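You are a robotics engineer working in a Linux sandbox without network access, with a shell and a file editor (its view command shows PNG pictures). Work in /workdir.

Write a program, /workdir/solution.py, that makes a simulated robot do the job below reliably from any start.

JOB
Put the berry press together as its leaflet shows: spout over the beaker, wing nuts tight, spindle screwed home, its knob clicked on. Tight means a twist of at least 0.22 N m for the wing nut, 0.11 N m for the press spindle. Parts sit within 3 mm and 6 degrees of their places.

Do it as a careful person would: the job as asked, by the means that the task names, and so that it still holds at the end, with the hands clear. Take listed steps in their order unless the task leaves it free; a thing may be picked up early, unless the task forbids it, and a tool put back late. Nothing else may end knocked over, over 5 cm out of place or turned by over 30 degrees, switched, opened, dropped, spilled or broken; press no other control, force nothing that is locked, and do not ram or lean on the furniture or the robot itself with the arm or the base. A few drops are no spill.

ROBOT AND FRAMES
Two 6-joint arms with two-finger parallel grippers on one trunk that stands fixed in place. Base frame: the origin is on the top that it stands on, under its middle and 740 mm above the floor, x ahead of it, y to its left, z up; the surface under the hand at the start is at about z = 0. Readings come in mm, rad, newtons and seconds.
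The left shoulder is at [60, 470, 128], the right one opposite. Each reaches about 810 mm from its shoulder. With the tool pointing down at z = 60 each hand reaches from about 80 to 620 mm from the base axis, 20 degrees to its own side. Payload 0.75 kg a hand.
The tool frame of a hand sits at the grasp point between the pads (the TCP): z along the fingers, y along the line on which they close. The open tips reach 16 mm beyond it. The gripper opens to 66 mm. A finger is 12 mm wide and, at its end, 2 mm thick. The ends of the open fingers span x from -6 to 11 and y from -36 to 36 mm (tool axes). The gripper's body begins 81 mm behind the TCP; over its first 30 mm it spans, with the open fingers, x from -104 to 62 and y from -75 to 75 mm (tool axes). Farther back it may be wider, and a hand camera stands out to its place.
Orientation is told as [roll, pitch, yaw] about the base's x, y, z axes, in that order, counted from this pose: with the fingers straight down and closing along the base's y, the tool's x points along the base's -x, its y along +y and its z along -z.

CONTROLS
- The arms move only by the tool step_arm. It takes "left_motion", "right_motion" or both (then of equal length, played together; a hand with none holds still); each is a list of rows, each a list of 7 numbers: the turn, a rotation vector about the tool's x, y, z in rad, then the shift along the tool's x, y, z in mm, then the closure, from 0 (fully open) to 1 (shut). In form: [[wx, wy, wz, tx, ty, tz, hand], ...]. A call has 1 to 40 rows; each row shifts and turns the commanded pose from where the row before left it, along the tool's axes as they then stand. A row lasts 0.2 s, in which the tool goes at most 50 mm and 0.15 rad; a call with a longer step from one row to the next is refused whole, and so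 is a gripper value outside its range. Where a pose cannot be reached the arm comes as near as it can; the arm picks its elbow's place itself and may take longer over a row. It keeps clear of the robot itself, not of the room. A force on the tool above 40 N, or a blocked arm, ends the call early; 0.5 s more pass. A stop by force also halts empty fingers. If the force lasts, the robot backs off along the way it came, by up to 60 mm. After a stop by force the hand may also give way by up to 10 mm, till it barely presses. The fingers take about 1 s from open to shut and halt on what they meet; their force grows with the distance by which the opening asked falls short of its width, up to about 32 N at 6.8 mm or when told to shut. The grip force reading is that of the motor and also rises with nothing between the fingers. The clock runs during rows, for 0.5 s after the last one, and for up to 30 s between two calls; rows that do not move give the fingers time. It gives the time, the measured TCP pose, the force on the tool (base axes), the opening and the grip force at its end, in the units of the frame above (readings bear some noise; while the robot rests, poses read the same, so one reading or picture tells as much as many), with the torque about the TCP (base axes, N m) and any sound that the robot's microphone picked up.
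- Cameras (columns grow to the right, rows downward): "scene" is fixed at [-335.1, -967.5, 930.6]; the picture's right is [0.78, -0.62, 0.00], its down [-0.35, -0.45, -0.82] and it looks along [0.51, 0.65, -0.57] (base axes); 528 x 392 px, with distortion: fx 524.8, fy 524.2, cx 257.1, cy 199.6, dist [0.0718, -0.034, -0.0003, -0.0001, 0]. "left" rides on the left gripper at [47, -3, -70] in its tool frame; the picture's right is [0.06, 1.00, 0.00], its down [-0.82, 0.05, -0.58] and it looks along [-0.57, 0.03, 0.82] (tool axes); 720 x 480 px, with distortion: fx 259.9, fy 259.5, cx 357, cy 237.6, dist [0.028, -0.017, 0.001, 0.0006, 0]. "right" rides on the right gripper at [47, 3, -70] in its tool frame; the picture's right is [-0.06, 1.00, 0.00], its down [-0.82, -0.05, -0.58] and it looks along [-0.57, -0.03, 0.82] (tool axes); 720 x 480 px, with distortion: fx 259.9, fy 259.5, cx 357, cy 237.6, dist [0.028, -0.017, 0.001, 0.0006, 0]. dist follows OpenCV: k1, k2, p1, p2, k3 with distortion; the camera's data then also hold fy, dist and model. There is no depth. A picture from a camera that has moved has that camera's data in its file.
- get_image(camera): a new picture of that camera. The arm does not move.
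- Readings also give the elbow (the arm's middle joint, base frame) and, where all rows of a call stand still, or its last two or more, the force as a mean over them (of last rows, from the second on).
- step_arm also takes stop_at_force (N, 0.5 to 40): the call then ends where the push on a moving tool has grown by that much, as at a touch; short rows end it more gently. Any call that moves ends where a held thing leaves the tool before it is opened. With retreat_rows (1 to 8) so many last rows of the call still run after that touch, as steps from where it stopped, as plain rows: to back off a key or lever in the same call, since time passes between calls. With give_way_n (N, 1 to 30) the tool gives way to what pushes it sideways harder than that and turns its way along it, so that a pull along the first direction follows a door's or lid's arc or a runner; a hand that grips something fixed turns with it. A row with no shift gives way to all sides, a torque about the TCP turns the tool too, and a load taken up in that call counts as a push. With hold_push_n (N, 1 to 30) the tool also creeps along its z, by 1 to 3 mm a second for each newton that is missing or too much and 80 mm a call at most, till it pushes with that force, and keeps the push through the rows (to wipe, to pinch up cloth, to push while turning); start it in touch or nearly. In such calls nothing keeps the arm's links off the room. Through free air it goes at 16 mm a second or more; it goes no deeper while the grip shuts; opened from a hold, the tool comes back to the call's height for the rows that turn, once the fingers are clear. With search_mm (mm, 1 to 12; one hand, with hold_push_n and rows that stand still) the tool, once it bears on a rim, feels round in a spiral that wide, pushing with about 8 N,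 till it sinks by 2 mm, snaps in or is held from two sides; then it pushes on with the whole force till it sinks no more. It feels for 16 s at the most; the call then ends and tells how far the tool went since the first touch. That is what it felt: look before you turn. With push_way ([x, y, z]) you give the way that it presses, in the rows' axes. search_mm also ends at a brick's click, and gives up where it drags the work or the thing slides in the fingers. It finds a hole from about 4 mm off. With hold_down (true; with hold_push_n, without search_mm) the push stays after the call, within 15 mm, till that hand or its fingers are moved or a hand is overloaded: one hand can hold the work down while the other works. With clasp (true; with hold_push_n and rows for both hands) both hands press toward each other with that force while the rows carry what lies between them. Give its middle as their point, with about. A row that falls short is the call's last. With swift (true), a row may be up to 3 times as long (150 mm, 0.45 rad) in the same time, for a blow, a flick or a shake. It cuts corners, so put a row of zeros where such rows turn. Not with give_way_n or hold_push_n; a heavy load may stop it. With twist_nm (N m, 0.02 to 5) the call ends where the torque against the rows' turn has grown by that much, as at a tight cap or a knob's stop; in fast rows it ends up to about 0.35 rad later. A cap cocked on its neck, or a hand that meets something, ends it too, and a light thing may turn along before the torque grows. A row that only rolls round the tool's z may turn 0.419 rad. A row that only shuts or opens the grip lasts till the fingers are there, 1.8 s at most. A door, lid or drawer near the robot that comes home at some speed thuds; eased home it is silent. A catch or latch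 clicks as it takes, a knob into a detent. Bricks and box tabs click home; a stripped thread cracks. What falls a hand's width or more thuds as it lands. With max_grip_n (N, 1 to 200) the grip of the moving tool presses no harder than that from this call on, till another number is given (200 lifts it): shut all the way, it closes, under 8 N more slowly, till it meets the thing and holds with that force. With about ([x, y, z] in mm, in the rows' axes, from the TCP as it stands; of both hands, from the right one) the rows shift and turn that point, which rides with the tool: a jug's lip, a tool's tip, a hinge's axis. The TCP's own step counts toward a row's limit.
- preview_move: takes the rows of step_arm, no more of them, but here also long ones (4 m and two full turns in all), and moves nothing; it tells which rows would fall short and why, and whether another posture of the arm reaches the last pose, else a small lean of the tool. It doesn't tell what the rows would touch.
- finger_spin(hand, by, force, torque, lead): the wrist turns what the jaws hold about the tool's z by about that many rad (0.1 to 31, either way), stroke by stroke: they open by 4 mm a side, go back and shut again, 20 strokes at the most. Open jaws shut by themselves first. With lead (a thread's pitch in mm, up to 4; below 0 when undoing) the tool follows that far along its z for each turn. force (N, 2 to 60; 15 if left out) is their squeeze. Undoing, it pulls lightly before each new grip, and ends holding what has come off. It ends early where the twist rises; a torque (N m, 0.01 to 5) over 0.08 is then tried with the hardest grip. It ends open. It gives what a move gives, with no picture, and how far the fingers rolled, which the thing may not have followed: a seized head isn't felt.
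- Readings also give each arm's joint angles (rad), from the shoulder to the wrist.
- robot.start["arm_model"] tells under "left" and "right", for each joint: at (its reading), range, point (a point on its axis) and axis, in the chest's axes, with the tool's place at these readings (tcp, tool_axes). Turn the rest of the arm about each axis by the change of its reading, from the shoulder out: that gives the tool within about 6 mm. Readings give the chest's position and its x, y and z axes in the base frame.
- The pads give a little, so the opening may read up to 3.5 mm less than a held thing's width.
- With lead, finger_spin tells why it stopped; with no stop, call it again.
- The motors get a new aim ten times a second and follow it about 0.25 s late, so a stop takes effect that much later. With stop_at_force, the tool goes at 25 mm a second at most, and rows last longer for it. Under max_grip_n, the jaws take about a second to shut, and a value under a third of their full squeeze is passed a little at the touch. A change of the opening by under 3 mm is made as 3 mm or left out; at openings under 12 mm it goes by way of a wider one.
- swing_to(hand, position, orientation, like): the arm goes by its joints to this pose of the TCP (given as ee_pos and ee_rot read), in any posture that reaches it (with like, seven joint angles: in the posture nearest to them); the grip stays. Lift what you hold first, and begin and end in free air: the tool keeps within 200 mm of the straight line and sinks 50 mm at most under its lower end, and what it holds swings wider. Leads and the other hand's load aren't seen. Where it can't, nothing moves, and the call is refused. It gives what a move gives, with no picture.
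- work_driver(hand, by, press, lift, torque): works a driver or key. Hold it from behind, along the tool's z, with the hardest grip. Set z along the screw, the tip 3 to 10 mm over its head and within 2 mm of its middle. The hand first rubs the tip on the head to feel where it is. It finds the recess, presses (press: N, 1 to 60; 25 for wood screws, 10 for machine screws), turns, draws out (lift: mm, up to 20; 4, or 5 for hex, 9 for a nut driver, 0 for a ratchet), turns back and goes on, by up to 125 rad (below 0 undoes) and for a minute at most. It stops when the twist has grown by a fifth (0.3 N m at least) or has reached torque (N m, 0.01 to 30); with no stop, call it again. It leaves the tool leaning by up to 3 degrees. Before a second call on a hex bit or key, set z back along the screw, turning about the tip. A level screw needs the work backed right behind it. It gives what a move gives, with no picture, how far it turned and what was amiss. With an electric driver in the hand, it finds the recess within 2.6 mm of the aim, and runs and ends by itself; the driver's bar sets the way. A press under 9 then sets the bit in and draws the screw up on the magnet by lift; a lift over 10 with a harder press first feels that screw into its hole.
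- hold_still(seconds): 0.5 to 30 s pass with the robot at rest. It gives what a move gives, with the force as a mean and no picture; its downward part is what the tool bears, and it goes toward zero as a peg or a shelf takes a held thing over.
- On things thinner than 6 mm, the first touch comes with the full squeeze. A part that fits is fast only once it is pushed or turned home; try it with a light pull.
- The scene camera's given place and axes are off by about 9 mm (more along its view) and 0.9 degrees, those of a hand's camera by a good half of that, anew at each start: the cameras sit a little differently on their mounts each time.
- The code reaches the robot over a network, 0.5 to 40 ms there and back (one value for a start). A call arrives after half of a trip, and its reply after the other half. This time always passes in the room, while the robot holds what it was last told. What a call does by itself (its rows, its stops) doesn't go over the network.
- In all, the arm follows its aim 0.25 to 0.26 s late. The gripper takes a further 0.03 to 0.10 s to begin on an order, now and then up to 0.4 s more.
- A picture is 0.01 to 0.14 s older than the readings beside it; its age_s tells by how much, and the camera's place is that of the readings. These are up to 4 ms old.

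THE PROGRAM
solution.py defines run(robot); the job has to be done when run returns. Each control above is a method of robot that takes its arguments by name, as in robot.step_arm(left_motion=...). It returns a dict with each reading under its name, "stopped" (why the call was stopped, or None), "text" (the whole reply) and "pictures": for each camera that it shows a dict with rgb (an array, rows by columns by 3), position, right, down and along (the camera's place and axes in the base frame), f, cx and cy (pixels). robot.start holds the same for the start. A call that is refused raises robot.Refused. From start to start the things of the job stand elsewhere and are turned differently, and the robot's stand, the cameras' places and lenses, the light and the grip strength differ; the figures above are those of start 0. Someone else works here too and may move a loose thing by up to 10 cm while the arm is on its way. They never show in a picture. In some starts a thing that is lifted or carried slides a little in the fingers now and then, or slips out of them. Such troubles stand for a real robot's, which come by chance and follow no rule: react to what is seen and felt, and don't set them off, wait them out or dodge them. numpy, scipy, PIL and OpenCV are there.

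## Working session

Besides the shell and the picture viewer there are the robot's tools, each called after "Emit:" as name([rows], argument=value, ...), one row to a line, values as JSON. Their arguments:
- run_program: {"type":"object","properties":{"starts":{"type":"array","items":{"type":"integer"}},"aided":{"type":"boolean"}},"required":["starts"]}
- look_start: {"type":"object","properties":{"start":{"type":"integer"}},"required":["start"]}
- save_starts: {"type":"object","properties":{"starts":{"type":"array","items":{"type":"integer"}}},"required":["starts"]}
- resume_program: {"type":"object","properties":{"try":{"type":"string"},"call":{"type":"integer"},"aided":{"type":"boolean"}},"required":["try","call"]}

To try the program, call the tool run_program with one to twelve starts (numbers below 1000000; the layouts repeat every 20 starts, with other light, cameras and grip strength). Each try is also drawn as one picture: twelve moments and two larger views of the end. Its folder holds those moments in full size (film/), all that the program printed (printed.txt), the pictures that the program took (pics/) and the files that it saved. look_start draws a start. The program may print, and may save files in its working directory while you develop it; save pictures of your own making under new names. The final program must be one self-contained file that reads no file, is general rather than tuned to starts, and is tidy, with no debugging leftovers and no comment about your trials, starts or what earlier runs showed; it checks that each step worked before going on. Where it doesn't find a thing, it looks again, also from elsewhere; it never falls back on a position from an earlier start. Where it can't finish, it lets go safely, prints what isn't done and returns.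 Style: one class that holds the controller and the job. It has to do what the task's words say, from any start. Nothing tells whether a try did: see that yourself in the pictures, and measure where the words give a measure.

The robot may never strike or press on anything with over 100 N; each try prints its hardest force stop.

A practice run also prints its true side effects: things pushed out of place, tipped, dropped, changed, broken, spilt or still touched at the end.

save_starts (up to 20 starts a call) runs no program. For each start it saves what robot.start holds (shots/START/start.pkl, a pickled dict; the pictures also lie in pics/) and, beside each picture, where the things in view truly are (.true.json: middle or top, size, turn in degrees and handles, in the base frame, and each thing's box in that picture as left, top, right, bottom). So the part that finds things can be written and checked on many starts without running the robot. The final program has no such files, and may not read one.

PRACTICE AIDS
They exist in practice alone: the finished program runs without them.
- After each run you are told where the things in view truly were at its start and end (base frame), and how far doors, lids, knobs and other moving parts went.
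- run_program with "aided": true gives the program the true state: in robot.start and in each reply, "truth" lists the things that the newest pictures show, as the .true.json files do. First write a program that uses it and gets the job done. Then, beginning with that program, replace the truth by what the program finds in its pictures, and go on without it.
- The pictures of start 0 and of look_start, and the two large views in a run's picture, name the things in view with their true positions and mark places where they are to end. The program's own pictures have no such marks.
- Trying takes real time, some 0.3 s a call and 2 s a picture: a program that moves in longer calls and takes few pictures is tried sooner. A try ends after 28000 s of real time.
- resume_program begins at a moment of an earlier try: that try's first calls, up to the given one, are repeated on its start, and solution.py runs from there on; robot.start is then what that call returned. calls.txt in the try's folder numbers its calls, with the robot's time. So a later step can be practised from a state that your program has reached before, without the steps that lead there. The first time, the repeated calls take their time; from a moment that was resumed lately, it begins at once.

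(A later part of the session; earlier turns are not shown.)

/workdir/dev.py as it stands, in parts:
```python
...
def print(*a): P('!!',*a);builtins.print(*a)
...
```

```bash
cd /workdir && diff solution.py lib.py; cp solution.py solution_before_last_fix.py && cp lib.py solution.py && python3 -m py_compile solution.py && python3 -c "import solution; print('import ok', callable(solution.run))"; grep -nE "truth|open\(|pickle|imwrite|np\.save|np\.load|^import|^from|^class |^def run" solution.py; wc -l solution.py
```

```text
925,926c925,926
<     def above_support(self, T, opening, body, at):
<         """The tool pose, raised if need be so that the fingertips clear what a body lies on."""
---
>     def height_of(self, points):
>         """How far the lowest of some points is clear of the table and the board."""
927a928,929
>         local = apply(inv(board.pose), points)
>         return min(local[:, 2].min(), distance_to(board.shape, local).min())
929,933c931,933
<         def height(points):
<             local = apply(inv(board.pose), points)
<             return min(local[:, 2].min(), distance_to(board.shape, local).min())
< 
<         free = height(apply(T, self.finger_points(opening))) - np.clip(height(apply(at, body.skin)), -5, 5)
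---
>     def above_support(self, T, opening, body, at):
>         """The tool pose, raised if need be so that the fingertips clear what a body lies on."""
>         free = self.height_of(apply(T, self.finger_points(opening))) - np.clip(self.height_of(apply(at, body.skin)), -5, 5)
935a936,940
>     def pick_site(self, thing, room):
>         """The site of a loose part, which is raised if it seems sunk into what it lies on."""
>         sunk = np.clip(-self.height_of(apply(thing.pose, thing.shape.skin)), 0, 5)
>         return self.site(spun(shifted(thing.pose, sunk * Z), KINDS[thing.kind].pick_yaws), room, avoid=thing.tried[-3:])
> 
1112c1117
<         source = self.site(spun(thing.pose, kind.pick_yaws), now.room if now else room, avoid=thing.tried[-3:])
---
>         source = self.pick_site(thing, now.room if now else room)
1130,1131c1135
<         source = self.site(spun(thing.pose, KINDS[thing.kind].pick_yaws), room, avoid=thing.tried[-3:])
<         pinches, best = list(self.pinches(thing.kind)), None
---
>         source, pinches, best = self.pick_site(thing, room), list(self.pinches(thing.kind)), None
import ok True
7:from contextlib import suppress
8:from itertools import combinations, product
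9:from types import SimpleNamespace as Record
11:import cv2
12:import numpy as np
13:from scipy import ndimage
14:from scipy.spatial import ConvexHull
15:from scipy.spatial.transform import Rotation
713:class Trouble(Exception):
717:class PressJob:
1932:def run(robot):
1933 solution.py
```

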